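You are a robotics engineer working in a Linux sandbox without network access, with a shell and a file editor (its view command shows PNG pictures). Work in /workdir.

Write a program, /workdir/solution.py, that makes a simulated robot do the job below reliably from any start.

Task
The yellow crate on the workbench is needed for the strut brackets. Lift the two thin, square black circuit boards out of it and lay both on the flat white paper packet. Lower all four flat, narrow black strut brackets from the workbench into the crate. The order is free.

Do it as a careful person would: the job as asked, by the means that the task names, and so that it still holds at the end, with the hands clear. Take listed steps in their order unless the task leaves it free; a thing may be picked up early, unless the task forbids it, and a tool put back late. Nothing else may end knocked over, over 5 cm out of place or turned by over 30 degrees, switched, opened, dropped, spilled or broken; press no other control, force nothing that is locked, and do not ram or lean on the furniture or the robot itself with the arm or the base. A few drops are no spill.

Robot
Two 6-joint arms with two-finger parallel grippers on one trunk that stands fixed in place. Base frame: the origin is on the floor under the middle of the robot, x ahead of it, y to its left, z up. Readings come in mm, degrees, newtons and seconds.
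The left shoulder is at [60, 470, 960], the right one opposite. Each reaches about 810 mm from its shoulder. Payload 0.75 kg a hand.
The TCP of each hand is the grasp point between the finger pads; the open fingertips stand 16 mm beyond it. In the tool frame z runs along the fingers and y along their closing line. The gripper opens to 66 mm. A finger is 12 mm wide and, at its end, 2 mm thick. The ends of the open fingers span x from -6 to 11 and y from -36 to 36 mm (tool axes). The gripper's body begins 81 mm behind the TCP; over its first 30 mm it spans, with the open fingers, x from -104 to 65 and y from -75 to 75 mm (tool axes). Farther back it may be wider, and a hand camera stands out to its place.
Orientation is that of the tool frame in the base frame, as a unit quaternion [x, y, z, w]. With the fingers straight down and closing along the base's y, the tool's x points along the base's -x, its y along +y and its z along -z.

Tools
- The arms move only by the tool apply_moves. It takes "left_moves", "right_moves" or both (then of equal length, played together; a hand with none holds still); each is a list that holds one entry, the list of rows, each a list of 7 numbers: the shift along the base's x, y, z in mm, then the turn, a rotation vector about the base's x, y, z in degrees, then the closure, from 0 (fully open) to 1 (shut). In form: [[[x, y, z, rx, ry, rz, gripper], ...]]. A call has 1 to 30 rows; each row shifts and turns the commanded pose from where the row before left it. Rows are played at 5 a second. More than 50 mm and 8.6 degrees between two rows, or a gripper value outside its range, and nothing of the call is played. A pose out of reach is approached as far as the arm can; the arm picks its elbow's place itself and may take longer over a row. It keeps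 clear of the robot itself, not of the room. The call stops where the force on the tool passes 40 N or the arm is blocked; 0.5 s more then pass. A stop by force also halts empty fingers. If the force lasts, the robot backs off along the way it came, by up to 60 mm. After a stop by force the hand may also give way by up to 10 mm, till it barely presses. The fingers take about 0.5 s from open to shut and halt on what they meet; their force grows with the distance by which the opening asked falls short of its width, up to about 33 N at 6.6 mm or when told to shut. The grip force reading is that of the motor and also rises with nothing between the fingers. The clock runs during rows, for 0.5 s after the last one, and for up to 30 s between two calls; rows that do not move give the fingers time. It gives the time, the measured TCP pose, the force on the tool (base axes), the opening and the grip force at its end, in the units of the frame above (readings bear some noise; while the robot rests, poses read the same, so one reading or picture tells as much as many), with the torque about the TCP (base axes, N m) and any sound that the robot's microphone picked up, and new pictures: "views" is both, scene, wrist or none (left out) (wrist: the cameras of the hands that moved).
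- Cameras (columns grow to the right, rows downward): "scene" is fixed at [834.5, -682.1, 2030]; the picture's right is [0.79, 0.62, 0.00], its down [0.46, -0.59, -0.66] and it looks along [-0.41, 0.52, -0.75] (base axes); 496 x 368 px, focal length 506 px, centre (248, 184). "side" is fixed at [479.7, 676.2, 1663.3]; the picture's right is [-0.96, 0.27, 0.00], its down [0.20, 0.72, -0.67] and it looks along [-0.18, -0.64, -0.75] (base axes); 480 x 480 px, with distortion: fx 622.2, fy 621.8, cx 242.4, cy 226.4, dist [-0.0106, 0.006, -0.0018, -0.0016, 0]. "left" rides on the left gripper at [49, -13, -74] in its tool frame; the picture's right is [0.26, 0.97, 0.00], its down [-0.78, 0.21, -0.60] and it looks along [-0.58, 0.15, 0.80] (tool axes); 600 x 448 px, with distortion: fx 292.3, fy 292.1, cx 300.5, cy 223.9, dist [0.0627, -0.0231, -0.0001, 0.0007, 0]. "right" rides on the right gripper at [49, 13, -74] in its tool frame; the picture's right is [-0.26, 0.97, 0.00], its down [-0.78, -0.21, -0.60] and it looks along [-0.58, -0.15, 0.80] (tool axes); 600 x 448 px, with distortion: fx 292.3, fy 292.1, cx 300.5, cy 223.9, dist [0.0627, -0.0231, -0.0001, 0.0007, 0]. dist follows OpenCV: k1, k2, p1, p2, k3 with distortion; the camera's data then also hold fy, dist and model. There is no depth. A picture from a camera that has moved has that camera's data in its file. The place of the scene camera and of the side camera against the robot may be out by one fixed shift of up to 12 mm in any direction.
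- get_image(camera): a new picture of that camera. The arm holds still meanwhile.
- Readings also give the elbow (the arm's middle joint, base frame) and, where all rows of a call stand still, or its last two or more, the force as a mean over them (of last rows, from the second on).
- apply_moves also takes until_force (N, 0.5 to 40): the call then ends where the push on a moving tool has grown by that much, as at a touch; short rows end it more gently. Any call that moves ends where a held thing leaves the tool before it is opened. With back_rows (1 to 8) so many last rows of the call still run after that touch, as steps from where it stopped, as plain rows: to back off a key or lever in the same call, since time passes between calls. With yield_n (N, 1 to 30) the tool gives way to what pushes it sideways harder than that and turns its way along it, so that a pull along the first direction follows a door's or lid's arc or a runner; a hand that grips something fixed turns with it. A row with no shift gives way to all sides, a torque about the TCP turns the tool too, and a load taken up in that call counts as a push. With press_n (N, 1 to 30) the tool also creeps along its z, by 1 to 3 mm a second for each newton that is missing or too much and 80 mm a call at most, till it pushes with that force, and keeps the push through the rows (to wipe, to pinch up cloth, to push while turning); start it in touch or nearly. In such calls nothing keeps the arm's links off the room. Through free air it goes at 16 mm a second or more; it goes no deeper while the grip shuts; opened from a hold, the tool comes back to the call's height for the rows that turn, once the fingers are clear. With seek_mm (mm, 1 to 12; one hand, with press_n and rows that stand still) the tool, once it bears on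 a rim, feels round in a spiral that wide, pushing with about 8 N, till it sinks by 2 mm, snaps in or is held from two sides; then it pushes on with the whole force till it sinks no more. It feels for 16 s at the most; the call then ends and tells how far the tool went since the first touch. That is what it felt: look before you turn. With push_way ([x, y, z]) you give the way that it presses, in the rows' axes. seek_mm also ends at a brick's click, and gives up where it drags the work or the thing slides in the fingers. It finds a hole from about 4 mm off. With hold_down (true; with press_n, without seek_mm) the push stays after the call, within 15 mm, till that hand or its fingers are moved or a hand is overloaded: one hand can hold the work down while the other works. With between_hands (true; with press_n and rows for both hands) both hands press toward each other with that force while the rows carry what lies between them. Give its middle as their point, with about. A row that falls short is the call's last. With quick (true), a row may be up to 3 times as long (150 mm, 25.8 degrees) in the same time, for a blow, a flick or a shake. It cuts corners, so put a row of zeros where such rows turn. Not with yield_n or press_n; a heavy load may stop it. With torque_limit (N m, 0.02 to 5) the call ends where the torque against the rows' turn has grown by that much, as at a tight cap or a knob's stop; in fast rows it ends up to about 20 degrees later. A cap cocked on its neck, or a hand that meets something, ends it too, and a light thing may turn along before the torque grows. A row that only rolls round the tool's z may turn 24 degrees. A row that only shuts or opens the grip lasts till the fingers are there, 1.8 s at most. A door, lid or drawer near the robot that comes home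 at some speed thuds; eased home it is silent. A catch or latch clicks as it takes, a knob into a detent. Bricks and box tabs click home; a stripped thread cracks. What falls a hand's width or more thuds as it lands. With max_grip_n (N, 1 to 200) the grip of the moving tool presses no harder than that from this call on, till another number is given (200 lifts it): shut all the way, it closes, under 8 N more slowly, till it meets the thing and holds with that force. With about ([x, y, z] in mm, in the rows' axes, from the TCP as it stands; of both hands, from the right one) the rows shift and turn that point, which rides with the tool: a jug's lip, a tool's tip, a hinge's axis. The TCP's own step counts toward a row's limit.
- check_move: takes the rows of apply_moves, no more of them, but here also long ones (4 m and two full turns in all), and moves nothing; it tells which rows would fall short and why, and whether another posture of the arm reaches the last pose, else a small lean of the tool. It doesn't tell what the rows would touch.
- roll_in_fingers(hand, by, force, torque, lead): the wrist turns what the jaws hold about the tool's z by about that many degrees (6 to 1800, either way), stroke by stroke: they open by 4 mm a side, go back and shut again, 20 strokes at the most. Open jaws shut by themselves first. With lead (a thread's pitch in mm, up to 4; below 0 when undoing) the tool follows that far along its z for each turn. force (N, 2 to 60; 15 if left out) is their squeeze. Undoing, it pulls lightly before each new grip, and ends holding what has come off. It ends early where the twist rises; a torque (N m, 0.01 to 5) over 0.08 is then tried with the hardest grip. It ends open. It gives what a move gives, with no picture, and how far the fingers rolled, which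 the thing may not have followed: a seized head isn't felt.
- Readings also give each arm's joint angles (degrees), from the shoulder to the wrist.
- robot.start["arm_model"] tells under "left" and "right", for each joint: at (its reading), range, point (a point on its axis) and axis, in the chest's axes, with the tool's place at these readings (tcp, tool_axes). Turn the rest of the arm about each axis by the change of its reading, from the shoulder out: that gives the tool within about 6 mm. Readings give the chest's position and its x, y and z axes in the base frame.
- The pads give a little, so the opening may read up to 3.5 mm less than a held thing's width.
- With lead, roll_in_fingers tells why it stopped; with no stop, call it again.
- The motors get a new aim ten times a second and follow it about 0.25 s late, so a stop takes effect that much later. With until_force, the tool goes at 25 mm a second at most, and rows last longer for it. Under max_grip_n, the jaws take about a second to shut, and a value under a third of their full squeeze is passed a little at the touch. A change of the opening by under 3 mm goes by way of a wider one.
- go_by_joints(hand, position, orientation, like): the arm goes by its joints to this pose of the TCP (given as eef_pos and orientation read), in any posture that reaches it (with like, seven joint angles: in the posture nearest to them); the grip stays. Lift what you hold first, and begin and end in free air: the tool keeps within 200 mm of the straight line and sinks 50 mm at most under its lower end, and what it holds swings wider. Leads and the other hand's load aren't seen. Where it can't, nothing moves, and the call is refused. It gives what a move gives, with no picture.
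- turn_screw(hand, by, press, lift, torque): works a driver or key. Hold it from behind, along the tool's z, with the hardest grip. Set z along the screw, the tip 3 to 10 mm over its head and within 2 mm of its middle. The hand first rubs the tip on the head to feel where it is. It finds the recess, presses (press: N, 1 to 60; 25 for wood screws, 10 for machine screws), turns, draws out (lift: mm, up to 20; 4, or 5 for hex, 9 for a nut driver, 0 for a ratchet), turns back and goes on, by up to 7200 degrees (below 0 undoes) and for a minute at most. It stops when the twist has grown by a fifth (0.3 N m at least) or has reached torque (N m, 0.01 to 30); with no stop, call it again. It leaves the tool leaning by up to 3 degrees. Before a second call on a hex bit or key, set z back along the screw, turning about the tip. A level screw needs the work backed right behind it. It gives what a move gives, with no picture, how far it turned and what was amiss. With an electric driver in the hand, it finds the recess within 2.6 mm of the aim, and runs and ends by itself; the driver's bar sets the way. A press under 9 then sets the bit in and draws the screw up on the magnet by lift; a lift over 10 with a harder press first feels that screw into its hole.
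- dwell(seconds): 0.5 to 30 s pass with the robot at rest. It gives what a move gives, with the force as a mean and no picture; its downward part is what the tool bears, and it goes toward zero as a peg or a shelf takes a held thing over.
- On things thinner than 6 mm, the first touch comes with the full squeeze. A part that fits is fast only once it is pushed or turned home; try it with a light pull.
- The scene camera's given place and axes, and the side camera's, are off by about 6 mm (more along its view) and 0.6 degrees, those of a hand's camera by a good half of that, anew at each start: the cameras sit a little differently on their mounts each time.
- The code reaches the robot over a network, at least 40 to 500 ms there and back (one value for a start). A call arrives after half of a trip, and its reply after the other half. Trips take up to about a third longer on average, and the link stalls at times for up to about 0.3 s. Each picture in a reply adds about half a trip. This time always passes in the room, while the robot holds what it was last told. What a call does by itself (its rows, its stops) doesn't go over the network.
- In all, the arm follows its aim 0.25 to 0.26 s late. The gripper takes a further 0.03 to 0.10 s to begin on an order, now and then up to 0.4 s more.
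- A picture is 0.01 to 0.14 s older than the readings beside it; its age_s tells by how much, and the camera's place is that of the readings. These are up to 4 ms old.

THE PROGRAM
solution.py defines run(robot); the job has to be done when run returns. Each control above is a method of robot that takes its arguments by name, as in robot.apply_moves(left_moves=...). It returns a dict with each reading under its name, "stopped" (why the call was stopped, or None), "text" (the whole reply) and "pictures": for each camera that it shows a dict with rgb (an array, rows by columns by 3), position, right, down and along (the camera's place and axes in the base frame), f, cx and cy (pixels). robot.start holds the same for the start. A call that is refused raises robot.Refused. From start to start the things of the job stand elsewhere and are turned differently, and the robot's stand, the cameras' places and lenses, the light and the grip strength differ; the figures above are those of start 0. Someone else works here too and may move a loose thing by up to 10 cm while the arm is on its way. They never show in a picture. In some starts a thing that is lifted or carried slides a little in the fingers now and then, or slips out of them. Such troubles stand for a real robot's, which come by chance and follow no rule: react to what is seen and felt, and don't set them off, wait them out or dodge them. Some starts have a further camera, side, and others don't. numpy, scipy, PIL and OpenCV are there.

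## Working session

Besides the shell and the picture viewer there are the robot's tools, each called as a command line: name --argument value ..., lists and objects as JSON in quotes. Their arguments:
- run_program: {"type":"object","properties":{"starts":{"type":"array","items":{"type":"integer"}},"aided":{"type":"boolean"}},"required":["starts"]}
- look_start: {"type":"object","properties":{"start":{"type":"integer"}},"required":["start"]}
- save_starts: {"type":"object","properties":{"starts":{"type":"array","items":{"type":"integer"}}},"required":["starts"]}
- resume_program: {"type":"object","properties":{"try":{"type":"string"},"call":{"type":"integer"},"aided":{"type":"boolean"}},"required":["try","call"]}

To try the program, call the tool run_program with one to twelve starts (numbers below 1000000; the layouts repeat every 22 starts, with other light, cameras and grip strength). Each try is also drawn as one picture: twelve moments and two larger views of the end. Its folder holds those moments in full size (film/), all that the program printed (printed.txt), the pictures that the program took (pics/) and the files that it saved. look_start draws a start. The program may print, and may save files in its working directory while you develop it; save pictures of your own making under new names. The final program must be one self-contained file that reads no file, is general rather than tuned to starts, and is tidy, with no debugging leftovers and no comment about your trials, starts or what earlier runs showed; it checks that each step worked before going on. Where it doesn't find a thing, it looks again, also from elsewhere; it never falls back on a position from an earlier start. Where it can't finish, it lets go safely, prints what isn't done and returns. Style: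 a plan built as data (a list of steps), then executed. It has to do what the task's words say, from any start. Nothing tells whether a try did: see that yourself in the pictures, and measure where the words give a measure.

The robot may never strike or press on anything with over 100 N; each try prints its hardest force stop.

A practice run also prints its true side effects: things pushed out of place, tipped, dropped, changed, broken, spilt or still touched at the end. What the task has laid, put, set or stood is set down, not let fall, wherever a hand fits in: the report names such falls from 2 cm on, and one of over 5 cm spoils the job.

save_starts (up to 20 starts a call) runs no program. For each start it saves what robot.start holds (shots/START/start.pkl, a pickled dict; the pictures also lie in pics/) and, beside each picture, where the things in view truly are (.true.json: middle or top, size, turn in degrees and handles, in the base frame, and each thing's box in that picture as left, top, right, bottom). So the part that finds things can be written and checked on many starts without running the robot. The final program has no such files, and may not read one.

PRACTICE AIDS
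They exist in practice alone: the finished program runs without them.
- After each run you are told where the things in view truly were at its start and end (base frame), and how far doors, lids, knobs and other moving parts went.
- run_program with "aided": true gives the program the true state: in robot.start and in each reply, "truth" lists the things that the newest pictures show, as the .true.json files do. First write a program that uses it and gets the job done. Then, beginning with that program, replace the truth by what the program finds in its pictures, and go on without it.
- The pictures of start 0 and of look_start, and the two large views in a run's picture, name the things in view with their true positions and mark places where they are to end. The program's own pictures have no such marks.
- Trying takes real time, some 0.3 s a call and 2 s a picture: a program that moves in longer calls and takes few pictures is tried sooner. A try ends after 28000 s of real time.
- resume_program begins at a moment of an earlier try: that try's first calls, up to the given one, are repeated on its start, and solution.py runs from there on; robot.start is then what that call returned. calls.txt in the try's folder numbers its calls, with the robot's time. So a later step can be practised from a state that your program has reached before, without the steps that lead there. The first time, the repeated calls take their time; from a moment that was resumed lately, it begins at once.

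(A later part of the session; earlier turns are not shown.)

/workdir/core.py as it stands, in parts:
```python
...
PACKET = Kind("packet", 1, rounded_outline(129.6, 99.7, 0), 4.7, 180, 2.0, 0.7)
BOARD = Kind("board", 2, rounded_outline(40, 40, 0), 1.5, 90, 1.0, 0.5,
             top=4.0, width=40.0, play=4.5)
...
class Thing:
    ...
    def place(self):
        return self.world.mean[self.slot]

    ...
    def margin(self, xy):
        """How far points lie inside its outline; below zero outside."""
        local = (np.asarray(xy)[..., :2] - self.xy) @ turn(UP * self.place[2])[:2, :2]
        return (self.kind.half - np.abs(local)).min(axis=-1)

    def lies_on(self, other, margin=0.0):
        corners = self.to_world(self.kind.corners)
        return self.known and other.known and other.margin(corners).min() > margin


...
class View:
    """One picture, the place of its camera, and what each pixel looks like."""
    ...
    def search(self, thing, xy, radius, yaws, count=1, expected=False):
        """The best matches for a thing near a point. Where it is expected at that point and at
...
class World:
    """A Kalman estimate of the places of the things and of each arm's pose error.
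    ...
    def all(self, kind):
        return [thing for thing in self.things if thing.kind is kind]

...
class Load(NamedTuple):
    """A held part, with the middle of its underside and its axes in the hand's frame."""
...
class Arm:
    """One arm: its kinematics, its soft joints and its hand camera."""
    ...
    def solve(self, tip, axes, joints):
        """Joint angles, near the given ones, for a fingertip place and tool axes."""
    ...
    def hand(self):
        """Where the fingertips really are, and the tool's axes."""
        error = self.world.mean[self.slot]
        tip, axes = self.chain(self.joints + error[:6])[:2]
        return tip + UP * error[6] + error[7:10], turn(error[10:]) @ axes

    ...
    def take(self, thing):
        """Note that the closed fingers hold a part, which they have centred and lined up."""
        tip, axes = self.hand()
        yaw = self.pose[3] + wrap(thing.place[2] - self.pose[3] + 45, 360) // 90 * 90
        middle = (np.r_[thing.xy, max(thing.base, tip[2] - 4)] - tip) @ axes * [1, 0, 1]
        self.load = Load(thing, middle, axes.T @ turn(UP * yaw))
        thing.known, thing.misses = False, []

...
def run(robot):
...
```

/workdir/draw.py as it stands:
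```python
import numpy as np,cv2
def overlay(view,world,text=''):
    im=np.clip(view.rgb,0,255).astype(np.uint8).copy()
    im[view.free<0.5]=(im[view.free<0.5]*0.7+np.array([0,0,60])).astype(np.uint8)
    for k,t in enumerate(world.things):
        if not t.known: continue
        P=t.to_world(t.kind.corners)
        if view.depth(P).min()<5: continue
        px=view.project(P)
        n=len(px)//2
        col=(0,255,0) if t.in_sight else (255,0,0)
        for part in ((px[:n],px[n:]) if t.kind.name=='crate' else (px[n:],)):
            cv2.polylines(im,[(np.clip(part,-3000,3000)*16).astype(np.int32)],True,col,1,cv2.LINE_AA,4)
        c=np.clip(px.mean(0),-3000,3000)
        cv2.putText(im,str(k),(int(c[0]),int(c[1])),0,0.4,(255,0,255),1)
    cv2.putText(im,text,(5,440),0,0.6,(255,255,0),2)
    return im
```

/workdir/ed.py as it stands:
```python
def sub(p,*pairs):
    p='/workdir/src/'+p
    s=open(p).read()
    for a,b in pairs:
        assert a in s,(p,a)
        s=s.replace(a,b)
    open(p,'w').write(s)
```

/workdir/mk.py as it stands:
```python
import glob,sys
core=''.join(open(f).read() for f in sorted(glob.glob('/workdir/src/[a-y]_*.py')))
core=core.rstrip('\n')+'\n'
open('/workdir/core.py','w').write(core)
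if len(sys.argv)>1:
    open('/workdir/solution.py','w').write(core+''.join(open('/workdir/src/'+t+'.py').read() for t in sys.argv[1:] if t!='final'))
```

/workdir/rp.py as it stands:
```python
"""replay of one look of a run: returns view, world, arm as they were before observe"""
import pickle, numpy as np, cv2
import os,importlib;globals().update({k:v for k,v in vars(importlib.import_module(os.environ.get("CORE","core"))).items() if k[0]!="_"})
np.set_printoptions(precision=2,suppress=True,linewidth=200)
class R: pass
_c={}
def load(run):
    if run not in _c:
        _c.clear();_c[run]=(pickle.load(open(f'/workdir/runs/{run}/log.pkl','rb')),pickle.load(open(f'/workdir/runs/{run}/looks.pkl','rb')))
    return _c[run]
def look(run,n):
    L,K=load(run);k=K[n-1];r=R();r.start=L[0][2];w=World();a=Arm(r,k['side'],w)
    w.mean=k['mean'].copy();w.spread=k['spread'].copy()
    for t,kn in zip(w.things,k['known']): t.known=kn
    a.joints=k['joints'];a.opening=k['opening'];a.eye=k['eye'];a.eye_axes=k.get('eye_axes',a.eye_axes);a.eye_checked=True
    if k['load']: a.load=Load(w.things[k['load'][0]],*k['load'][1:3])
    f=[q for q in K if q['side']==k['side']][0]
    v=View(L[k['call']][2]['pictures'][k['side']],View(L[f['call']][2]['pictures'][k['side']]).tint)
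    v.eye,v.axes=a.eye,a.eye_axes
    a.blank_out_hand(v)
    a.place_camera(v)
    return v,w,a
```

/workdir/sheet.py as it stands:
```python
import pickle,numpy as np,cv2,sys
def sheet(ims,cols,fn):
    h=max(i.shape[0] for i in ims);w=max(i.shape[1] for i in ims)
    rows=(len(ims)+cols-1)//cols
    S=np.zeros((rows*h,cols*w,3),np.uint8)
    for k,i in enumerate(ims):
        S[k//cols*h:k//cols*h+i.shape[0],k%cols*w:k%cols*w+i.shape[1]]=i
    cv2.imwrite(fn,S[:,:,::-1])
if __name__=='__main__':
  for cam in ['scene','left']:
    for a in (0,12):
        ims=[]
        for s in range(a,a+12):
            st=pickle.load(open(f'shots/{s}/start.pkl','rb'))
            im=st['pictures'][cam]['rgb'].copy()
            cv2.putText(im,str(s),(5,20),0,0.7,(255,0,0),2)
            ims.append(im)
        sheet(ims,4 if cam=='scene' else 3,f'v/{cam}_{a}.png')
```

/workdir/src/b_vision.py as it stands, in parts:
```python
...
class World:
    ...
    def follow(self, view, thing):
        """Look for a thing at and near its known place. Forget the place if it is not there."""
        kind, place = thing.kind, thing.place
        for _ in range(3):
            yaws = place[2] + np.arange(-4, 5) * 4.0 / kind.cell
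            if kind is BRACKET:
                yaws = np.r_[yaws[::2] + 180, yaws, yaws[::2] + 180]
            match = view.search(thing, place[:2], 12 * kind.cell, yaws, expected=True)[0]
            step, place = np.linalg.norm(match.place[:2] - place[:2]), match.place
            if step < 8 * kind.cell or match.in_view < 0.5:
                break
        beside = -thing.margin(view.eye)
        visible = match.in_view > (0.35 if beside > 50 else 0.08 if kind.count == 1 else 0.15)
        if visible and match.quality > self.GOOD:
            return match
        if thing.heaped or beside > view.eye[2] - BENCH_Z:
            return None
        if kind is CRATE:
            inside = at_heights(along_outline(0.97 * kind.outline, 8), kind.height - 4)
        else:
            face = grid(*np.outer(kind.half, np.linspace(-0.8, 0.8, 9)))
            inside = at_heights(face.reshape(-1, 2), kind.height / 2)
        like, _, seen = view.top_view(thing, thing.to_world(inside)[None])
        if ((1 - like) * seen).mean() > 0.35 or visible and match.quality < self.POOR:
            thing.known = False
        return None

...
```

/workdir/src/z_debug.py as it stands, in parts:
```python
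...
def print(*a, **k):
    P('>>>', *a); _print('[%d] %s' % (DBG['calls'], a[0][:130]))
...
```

View /workdir/v/s.png

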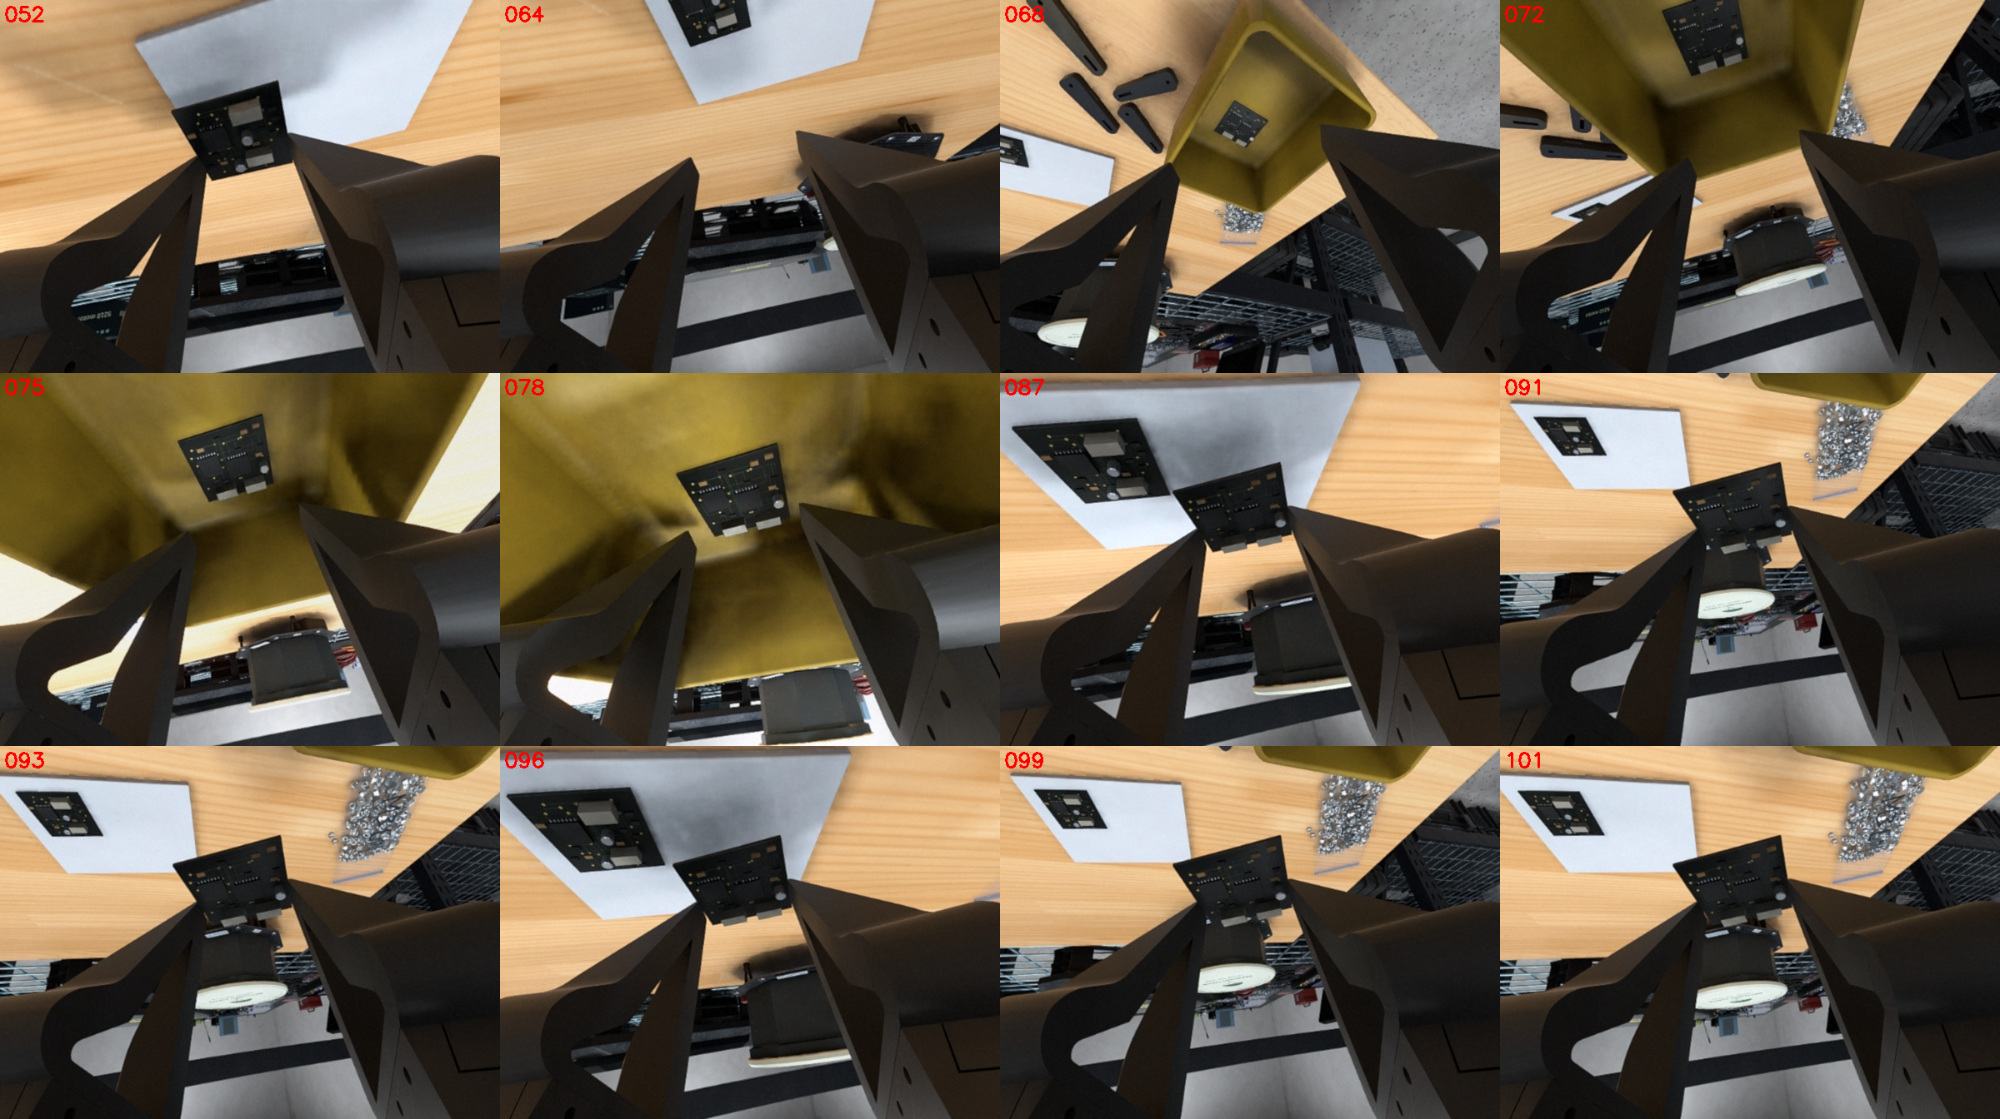

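save_starts --starts '[118,7079]'

```text
shots/118: start.pkl, pics/000_scene.true.json, pics/000_right.true.json, pics/000_left.true.json, pics/000_side.true.json
shots/7079: start.pkl, pics/000_scene.true.json, pics/000_right.true.json, pics/000_left.true.json, pics/000_side.true.json
```

```bash
cd /workdir && python3 mk.py final && cmp solution.py final_v2.py; cat t36.py; cat runs/037_start118/pics/000_right.json
```

```text
"""exposure regression: python3 t36.py target_blue runs..  (0: as taken)"""
from rp import *
import sys,collections
target=float(sys.argv[1]);tot=collections.Counter()
for run in sys.argv[2:]:
    L,K=load(run);side=K[0]['side'];pics=[L[k['call']][2]['pictures'][side] for k in K]
    if target:
        px=pics[2]['rgb'][20:140].reshape(-1,3).astype(float);wd=px[(px[:,2]<0.8*px[:,0])&(px[:,1]>90)]
        g=target/np.median(wd[:,2])
        for p in pics: p['rgb']=np.clip(p['rgb']*g,0,254).astype(np.uint8)
    if 'CAST' in os.environ:
        for p in pics: p['rgb']=np.clip(p['rgb']*np.array(eval(os.environ['CAST'])),0,254).astype(np.uint8)
    c=collections.Counter()
    for n in range(1,len(K)):
        if n>8 and n%2: continue
        v,w,a=look(run,n);before=[t.known for t in w.things]
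        if n<=4:
            for t in w.things: t.known=False
        ref=K[n]['mean'][:24].reshape(8,3) if n>4 else K[6]['mean'][:24].reshape(8,3)
        w.observe(v,a,a.held)
        for i,t in enumerate(w.things):
            nm=t.kind.name[:2]
            c[('see ' if n>4 else 'find ')+nm]+=t.in_sight
            if n>4 and before[i] and not t.known: c['LOST '+nm]+=1
            if t.in_sight and not t.heaped and min(np.linalg.norm(t.xy-ref[j,:2]) for j,q in enumerate(w.things) if q.kind is t.kind)>(25 if n<=4 else 6): c['OFF '+nm]+=1
    tot+=c
    print(run[4:],'tint %.2f level %d'%(v.tint,v.level),{k:x for k,x in c.items() if k[0] in 'LO'},end='; ')
print('\nTOTAL',target,dict(sorted(tot.items())))
{"position": [247.8, -180.7, 1231.7], "right": [0.254, 0.9671, -0.0093], "down": [0.7783, -0.1987, 0.5956], "along": [0.5742, -0.1585, -0.8033], "f": 292.3, "cx": 300.5, "cy": 223.9, "fy": 292.1, "dist": [0.0627, -0.0231, -0.0001, 0.0007, 0], "model": "radial", "age_s": 0.112}
```

```bash
cd /workdir && cat > rj.py <<'E'
"""offline replay of the hand pictures of a final run (joints recovered from the camera's place)"""
import pickle, json, glob, os, importlib, numpy as np, cv2
globals().update({k:v for k,v in vars(importlib.import_module(os.environ.get("CORE","core"))).items() if k[0]!="_"})
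from draw import overlay
import sheet
np.set_printoptions(precision=2,suppress=True,linewidth=200)
class Fake:
    def __init__(s,start): s.start=start
    def get_image(s,camera): return {'pictures':{camera:s.pic}}
def picture(run,n,cam):
    d=json.load(open(f'/workdir/runs/{run}/pics/{n:03d}_{cam}.json'))
    d['rgb']=cv2.imread(f'/workdir/runs/{run}/pics/{n:03d}_{cam}.png')[:,:,::-1].copy()
    return d
def numbers(run,cam): return sorted(int(os.path.basename(f).split('_')[0]) for f in glob.glob(f'/workdir/runs/{run}/pics/*_{cam}.png'))
class Replay:
    def __init__(s,run,side):
        s.run,s.side=run,side
        st=pickle.load(open('/workdir/shots/%s/start.pkl'%run.split('start')[1],'rb'))
        s.r=Fake(st);s.w=World();s.a=Arm(s.r,side,s.w);s.eye,s.axes=s.a.eye.copy(),s.a.eye_axes.copy()
    def look(s,n,opening=66):
        p=picture(s.run,n,s.side);v=View(p);axes=v.axes@s.axes.T;tip=v.eye-axes@s.eye
        j=s.a.joints
        s.a.joints=s.a.solve(tip,axes,j);s.a.opening=opening;s.r.pic=p
        return s.a.look()
    def line(s): return ''.join('-ks'[t.known+t.in_sight] for t in s.w.things)
E
cat > t41.py <<'E'
from rj import *
R=Replay('037_start118','right');w,a=R.w,R.a;ims=[]
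f=World.fit_outlines
def fo(self,*x):
    s=f(self,*x);print('   support',{t.kind.name[:2]:round(q,2) for t,q in s.items()});return s
World.fit_outlines=fo
g=World.follow
def fl(self,v,t):
    m=g(self,v,t)
    if t.kind is PACKET: print('   follow',m,t.known)
    return m
World.follow=fl
for n in (6,8,11,13): v=R.look(n);print(n,R.line(),w.packet.place)
for n in (68,): v=R.look(n);print(n,R.line(),w.packet.place)
for n in (72,75,78): v=R.look(n,49);print(n,R.line(),w.packet.place)
b=[t for t in w.all(BOARD) if t.lies_on(w.crate,-5)][0]
tip,axes=a.hand();a.take(b);a.load=Load(b,np.array([a.load.middle[0],0,0.]),a.load.axes)
for n in (87,91,93,96,99,101,104):
    v=R.look(n,38);print(n,R.line(),w.packet.place);ims.append(overlay(v,w,str(n)))
sheet.sheet(ims[:6],3,'v/s.png')
E
python3 t41.py 2>&1 | tail -50
```

```text
   support {'pa': np.float64(1.0), 'br': np.float64(1.0)}
6 -s--ssss [ 642.59 -156.84  -81.3 ]
   follow Match(place=array([ 640.59, -156.84,  -81.3 ]), quality=np.float32(0.8825052), in_view=np.float32(0.5389903)) True
   support {'pa': np.float64(0.99), 'br': np.float64(1.0)}
8 -s--ssss [ 641.81 -157.92  -81.62]
   follow Match(place=array([ 637.81, -161.92,  -81.62]), quality=np.float32(0.8741977), in_view=np.float32(0.9246068)) True
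   support {'pa': np.float64(0.99)}
11 -s--kkkk [ 641.16 -160.56  -82.38]
   follow None True
   support {'cr': np.float64(0.85), 'bo': np.float64(1.0), 'br': np.float64(1.0)}
13 sks-ssss [ 641.45 -160.57  -82.44]
   follow Match(place=array([ 639.45, -160.57,  -82.44]), quality=np.float32(0.9222871), in_view=np.float32(0.36160335)) True
   support {'cr': np.float64(0.93), 'pa': np.float64(0.95), 'bo': np.float64(1.0), 'br': np.float64(1.0)}
68 sss-ssss [ 642.2  -161.48  -82.63]
   follow None True
   support {'cr': np.float64(0.96), 'bo': np.float64(1.0), 'br': np.float64(0.93)}
72 sks-skkk [ 642.14 -161.7   -82.64]
   follow None True
   support {'bo': np.float64(0.85)}
75 kks-kkkk [ 641.7  -162.16  -82.66]
   follow None True
   support {'bo': np.float64(0.85)}
78 kks-kkkk [ 641.44 -162.42  -82.66]
   follow None True
   support {'bo': np.float64(1.0)}
87 kk-skkkk [ 641.43 -162.46  -82.68]
   follow Match(place=array([ 639.43, -160.46,  -82.68]), quality=np.float32(0.87592417), in_view=np.float32(0.70948946)) True
   support {'cr': np.float64(0.98), 'pa': np.float64(1.0), 'bo': np.float64(1.0)}
91 ss-skkkk [ 640.75 -161.44  -82.77]
   follow Match(place=array([ 638.75, -159.44,  -82.77]), quality=np.float32(0.8800079), in_view=np.float32(0.67212063)) True
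   support {'cr': np.float64(1.0), 'pa': np.float64(1.0), 'bo': np.float64(1.0)}
93 ss-skkkk [ 640.68 -161.31  -82.72]
   follow None True
   support {'bo': np.float64(0.99)}
96 kk-skkkk [ 640.63 -161.45  -82.72]
   follow Match(place=array([ 638.63, -159.45,  -82.72]), quality=np.float32(0.88844395), in_view=np.float32(0.70094556)) True
   support {'cr': np.float64(1.0), 'pa': np.float64(1.0), 'bo': np.float64(0.94)}
99 ss-skkkk [ 640.39 -161.37  -82.74]
   follow Match(place=array([ 638.39, -159.37,  -82.74]), quality=np.float32(0.8853481), in_view=np.float32(0.6717695)) True
   support {'cr': np.float64(0.98), 'pa': np.float64(1.0), 'bo': np.float64(1.0)}
101 ss-skkkk [ 640.39 -161.46  -82.72]
   follow None True
   support {'bo': np.float64(1.0)}
104 kk-skkkk [ 640.39 -161.55  -82.71]
```

```bash
cd /workdir && cat >> t41.py <<'E'
v=R.look(96,38);t=w.packet
yaws=t.place[2]+np.arange(-4,5)*2.0
print(v.search(t,t.xy,24,yaws,expected=True),'beside',-t.margin(v.eye),v.eye,'level',v.level,v.tint)
L=[np.dstack([x*255]*3).astype(np.uint8) for x in (v.white,v.wood,v.dark,v.glare,v.free)]
sheet.sheet([overlay(v,w,'96')]+L,3,'v/s.png')
E
python3 t41.py 2>&1 | tail -2
```

```text
   support {'bo': np.float64(0.99)}
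[Match(place=array([ 640.4 , -161.55,  -82.71]), quality=np.float32(0.80400467), in_view=np.float32(0.32766467))] beside 53.589290455486925 [ 536.23 -162.49  993.68] level 186.0689 1.0177468
```

View /workdir/v/s.png

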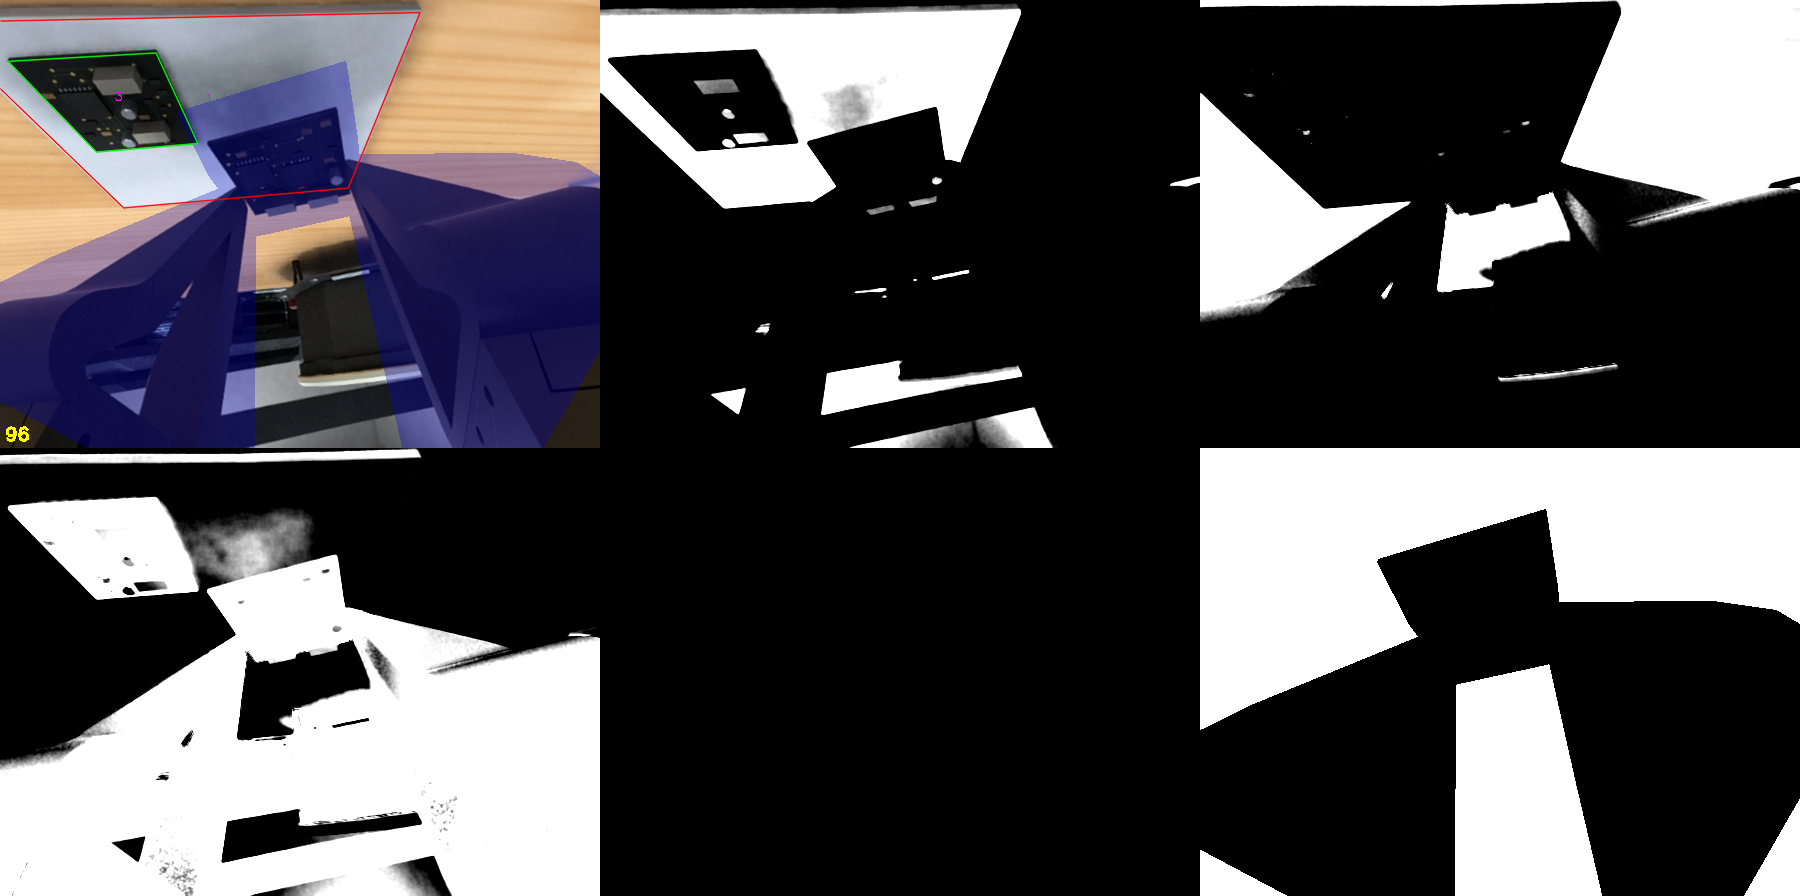

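```bash
cd /workdir && python3 - <<'E'
from ed import sub
sub('b_vision.py',("""        visible = match.in_view > (0.35 if beside > 50 else 0.08 if kind.count == 1 else 0.15)
""","""        visible = match.in_view > np.interp(beside, (50, 120), (0.08 if kind.count == 1 else 0.15, 0.35))
"""))
E
python3 mk.py; python3 t41.py 2>&1 | grep -E '^(87|96|104) '; cat runs/037_start7079/printed.txt | cut -c1-150 | uniq -c | head; python3 - <<'E'
import sys; sys.path.insert(0,'/workdir')
from rj import *
print(numbers('037_start7079','right')[:90], numbers('037_start7079','left')[:90])
E
```

```text
87 ks-skkkk [ 640.44 -161.63  -82.34]
96 ks-skkkk [ 640.49 -161.31  -82.45]
104 ks-skkkk [ 640.59 -161.14  -82.48]
      1 lay board 2 on the packet: stopped in row 8 (right hand): the held thing left the tool; the commanded pose is now the measured one
      1 lay board 2 on the packet: the hand has no room at the board
     13 lower bracket 4 into the crate: the bracket keeps turning up elsewhere
      1 Not done: lower bracket 4 into the crate
[0, 4, 7, 9, 12, 14, 18, 20, 26, 36, 47, 50, 54, 57, 63, 79, 82, 84, 87, 89, 92, 99, 101, 105, 114, 118, 120, 124, 130, 143, 146, 150, 153, 156, 159, 167, 169, 180, 184, 186, 191, 200, 203, 215, 218, 220, 223, 230, 232, 244, 247, 251, 253, 255, 257, 259, 261, 263, 266, 268, 270, 275, 277, 279, 282, 284, 289, 291, 293, 295, 297, 300, 305, 307, 309, 311, 313, 315, 317, 320, 322, 324, 329, 331, 333, 336, 338, 342, 347, 349] [0]
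```

```bash
cd /workdir && python3 - <<'E'
import cv2,sheet
ims=[]
for n in [7,9,47,50,63,79,82,84,87,89,92,99,101,105,114,118]:
    im=cv2.imread(f'runs/037_start7079/pics/{n:03d}_right.png')[:,:,::-1].copy()
    cv2.putText(im,str(n),(5,25),0,0.8,(255,0,0),2); ims.append(cv2.resize(im,(500,373)))
sheet.sheet(ims,4,'v/s.png')
E
```

```text
(no output)
```

View /workdir/v/s.png

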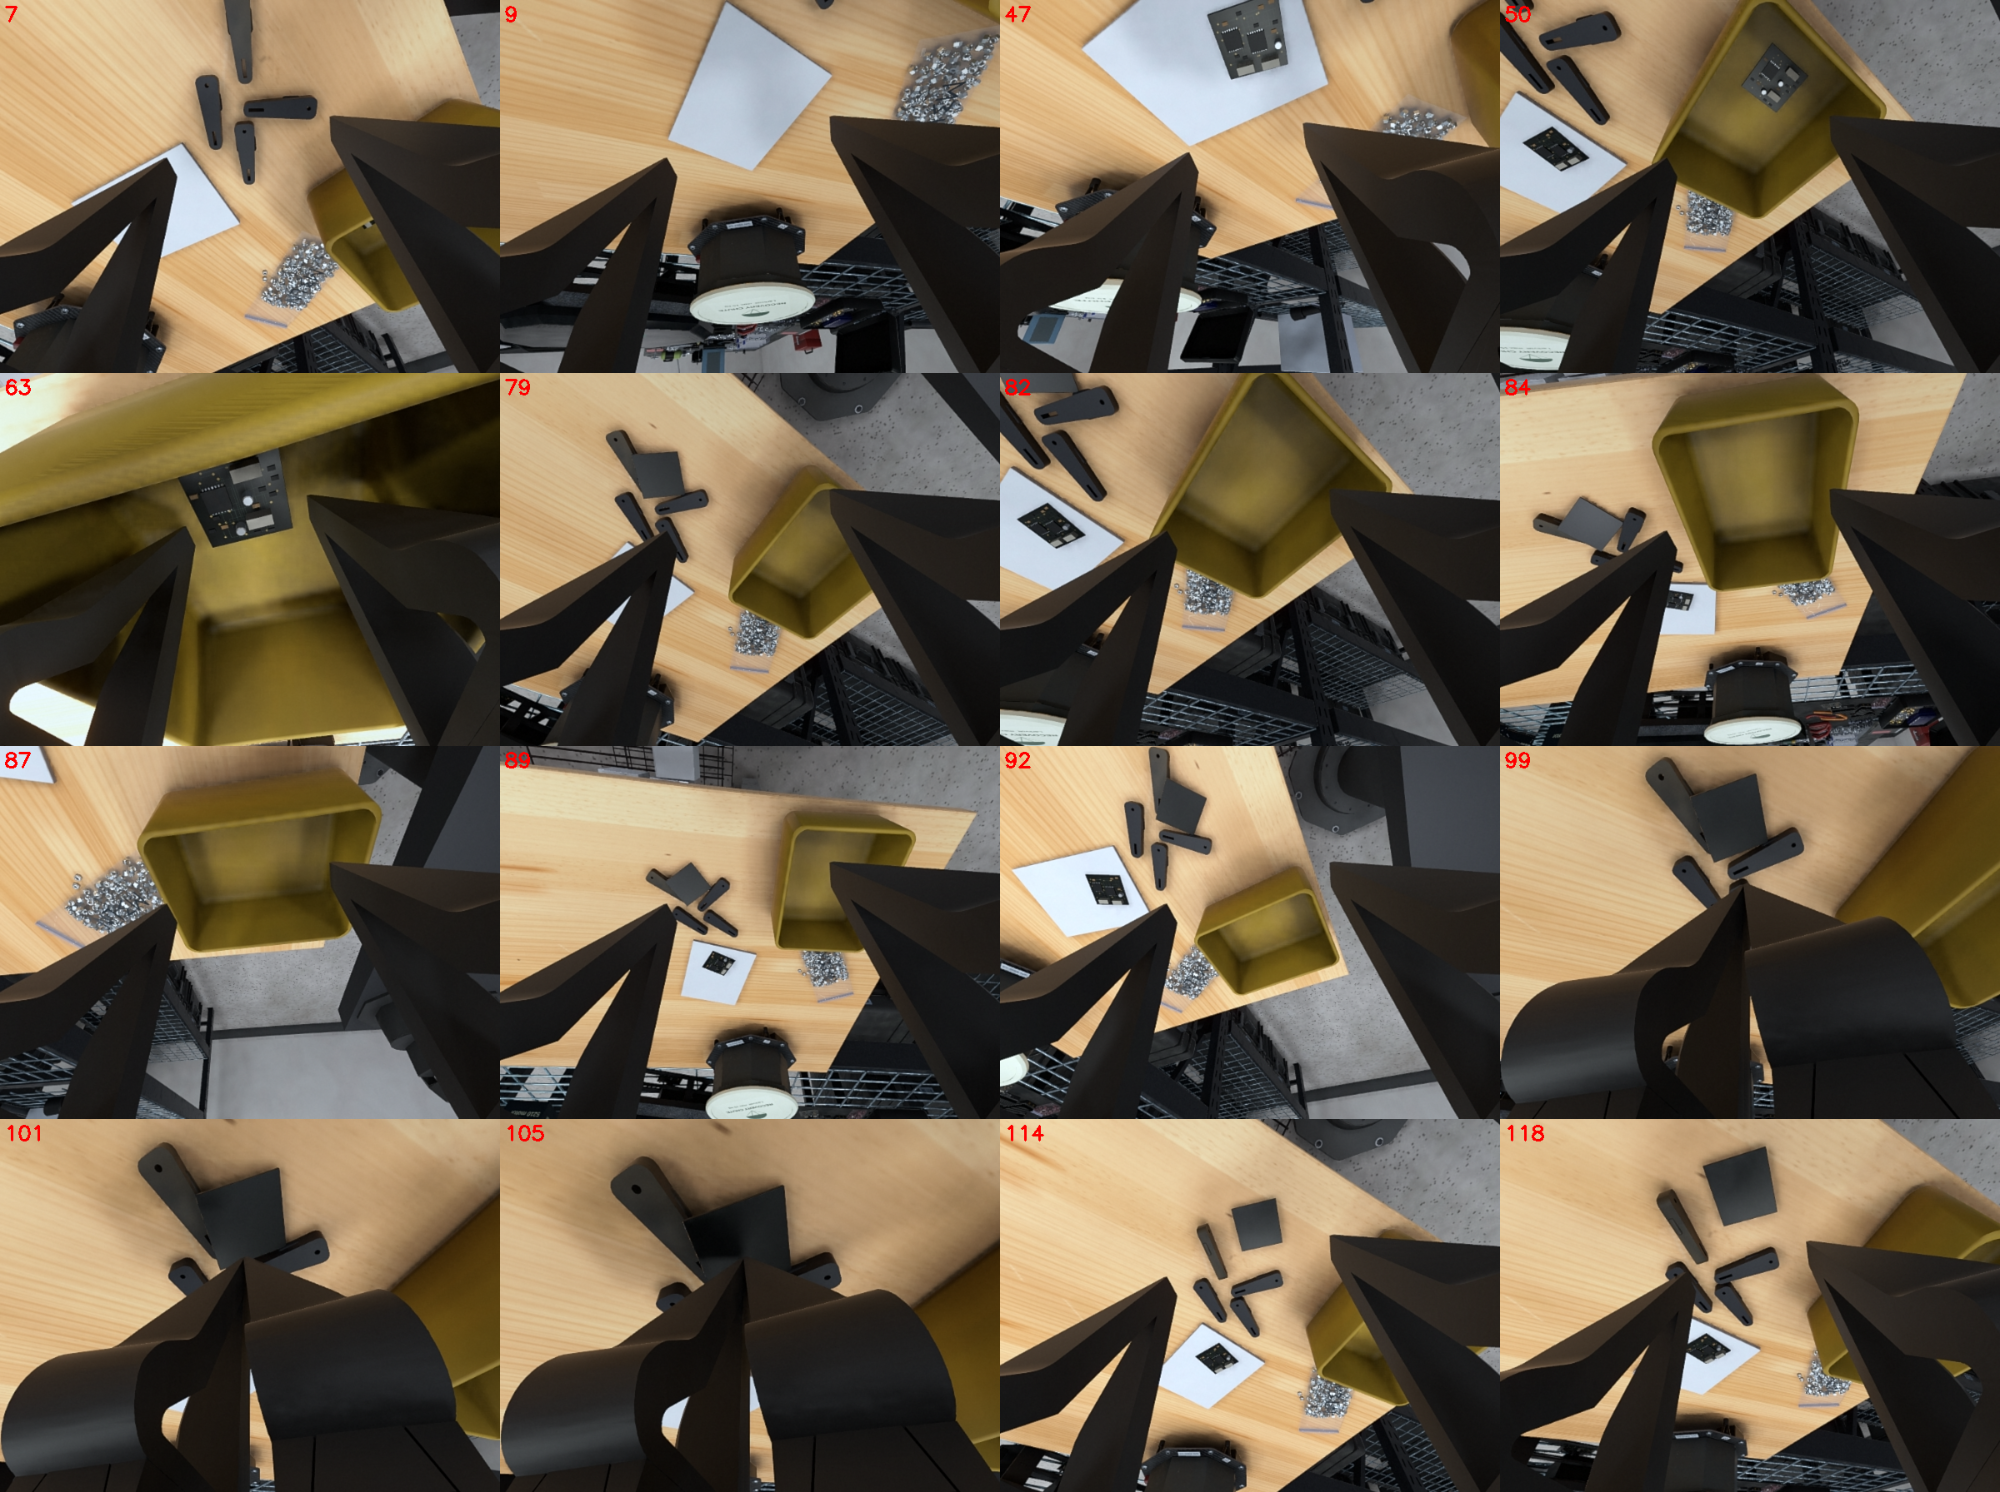

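```bash
cd /workdir && python3 - <<'E'
import cv2,sheet
ims=[]
for n in [247,251,253,255,257,259,261,263,266,268,270,275]:
    im=cv2.imread(f'runs/037_start7079/pics/{n:03d}_right.png')[:,:,::-1].copy()
    cv2.putText(im,str(n),(5,25),0,0.8,(255,0,0),2); ims.append(im[:300])
sheet.sheet(ims,3,'v/s.png')
E
grep -n "kind is\|kind in\|targets\[" src/[a-e]_*.py | cut -c1-150
```

```text
src/a_geometry.py:150:        return BENCH_Z if self.kind in (CRATE, PACKET) else self.world.ground(self.xy)
src/a_geometry.py:155:        return self.kind is BRACKET and not self.fallen and self.lies_on(self.world.crate, -5)
src/b_vision.py:152:        if kind is CRATE:
src/b_vision.py:162:        middle = np.r_[xy, BENCH_Z + (kind.height / 2 if kind is CRATE else 5.5)]
src/b_vision.py:227:        contrast = (YELLOWER if thing.kind is CRATE else BLUER if thing.kind is PACKET
src/b_vision.py:276:        kinds = [kind for kind in KINDS for _ in range(kind.count)]
src/b_vision.py:277:        self.things = [Thing(self, kind, slice(3 * k, 3 * k + 3)) for k, kind in enumerate(kinds)]
src/b_vision.py:286:        return [thing for thing in self.things if thing.kind is kind]
src/b_vision.py:329:            if kind is BRACKET:
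src/b_vision.py:341:        if kind is CRATE:
src/b_vision.py:354:        yaws = np.arange(0, kind.symmetry, 7.5 if kind is BRACKET else 5.0)
src/b_vision.py:355:        if kind is CRATE:
src/b_vision.py:401:        for kind in KINDS if tip[2] > RIM_Z + 5 else KINDS[1:]:      # from low down the crate is too near
src/d_plan.py:53:        if kind is CRATE:
src/d_plan.py:64:            near = thing.margin(poses).max() > (-130 if thing.kind is CRATE else -50)
src/d_plan.py:96:        freedom, step = ((9, 1.5, 8, 0.4), 90) if kind is BOARD else ((12, 2, 10, 6), 180)
src/d_plan.py:130:        load, in_crate = self.arm.load, target.kind is CRATE
src/e_job.py:59:        if anchor.kind is PACKET:
src/e_job.py:105:                for kind in KINDS[1:] if world.crate.known else ():
src/e_job.py:106:                    world.discover(view, kind, world.crate.xy, 420 if kind is PACKET else 320, self.arm.held)
src/e_job.py:171:                world.mean[thing.slot][:2] = crate if thing.kind is BOARD else (crate + beside) / 2
src/e_job.py:227:                if part.fallen or not part.lies_on(self.targets[kind], -5)]
src/e_job.py:231:        self.find([self.targets[kind]])
src/e_job.py:246:            self.set_down(self.approach([self.targets[part.kind]], self.planner.set_downs))
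src/e_job.py:336:                             lambda: all(part.kind is not kind for part in job.arm.held))]
```

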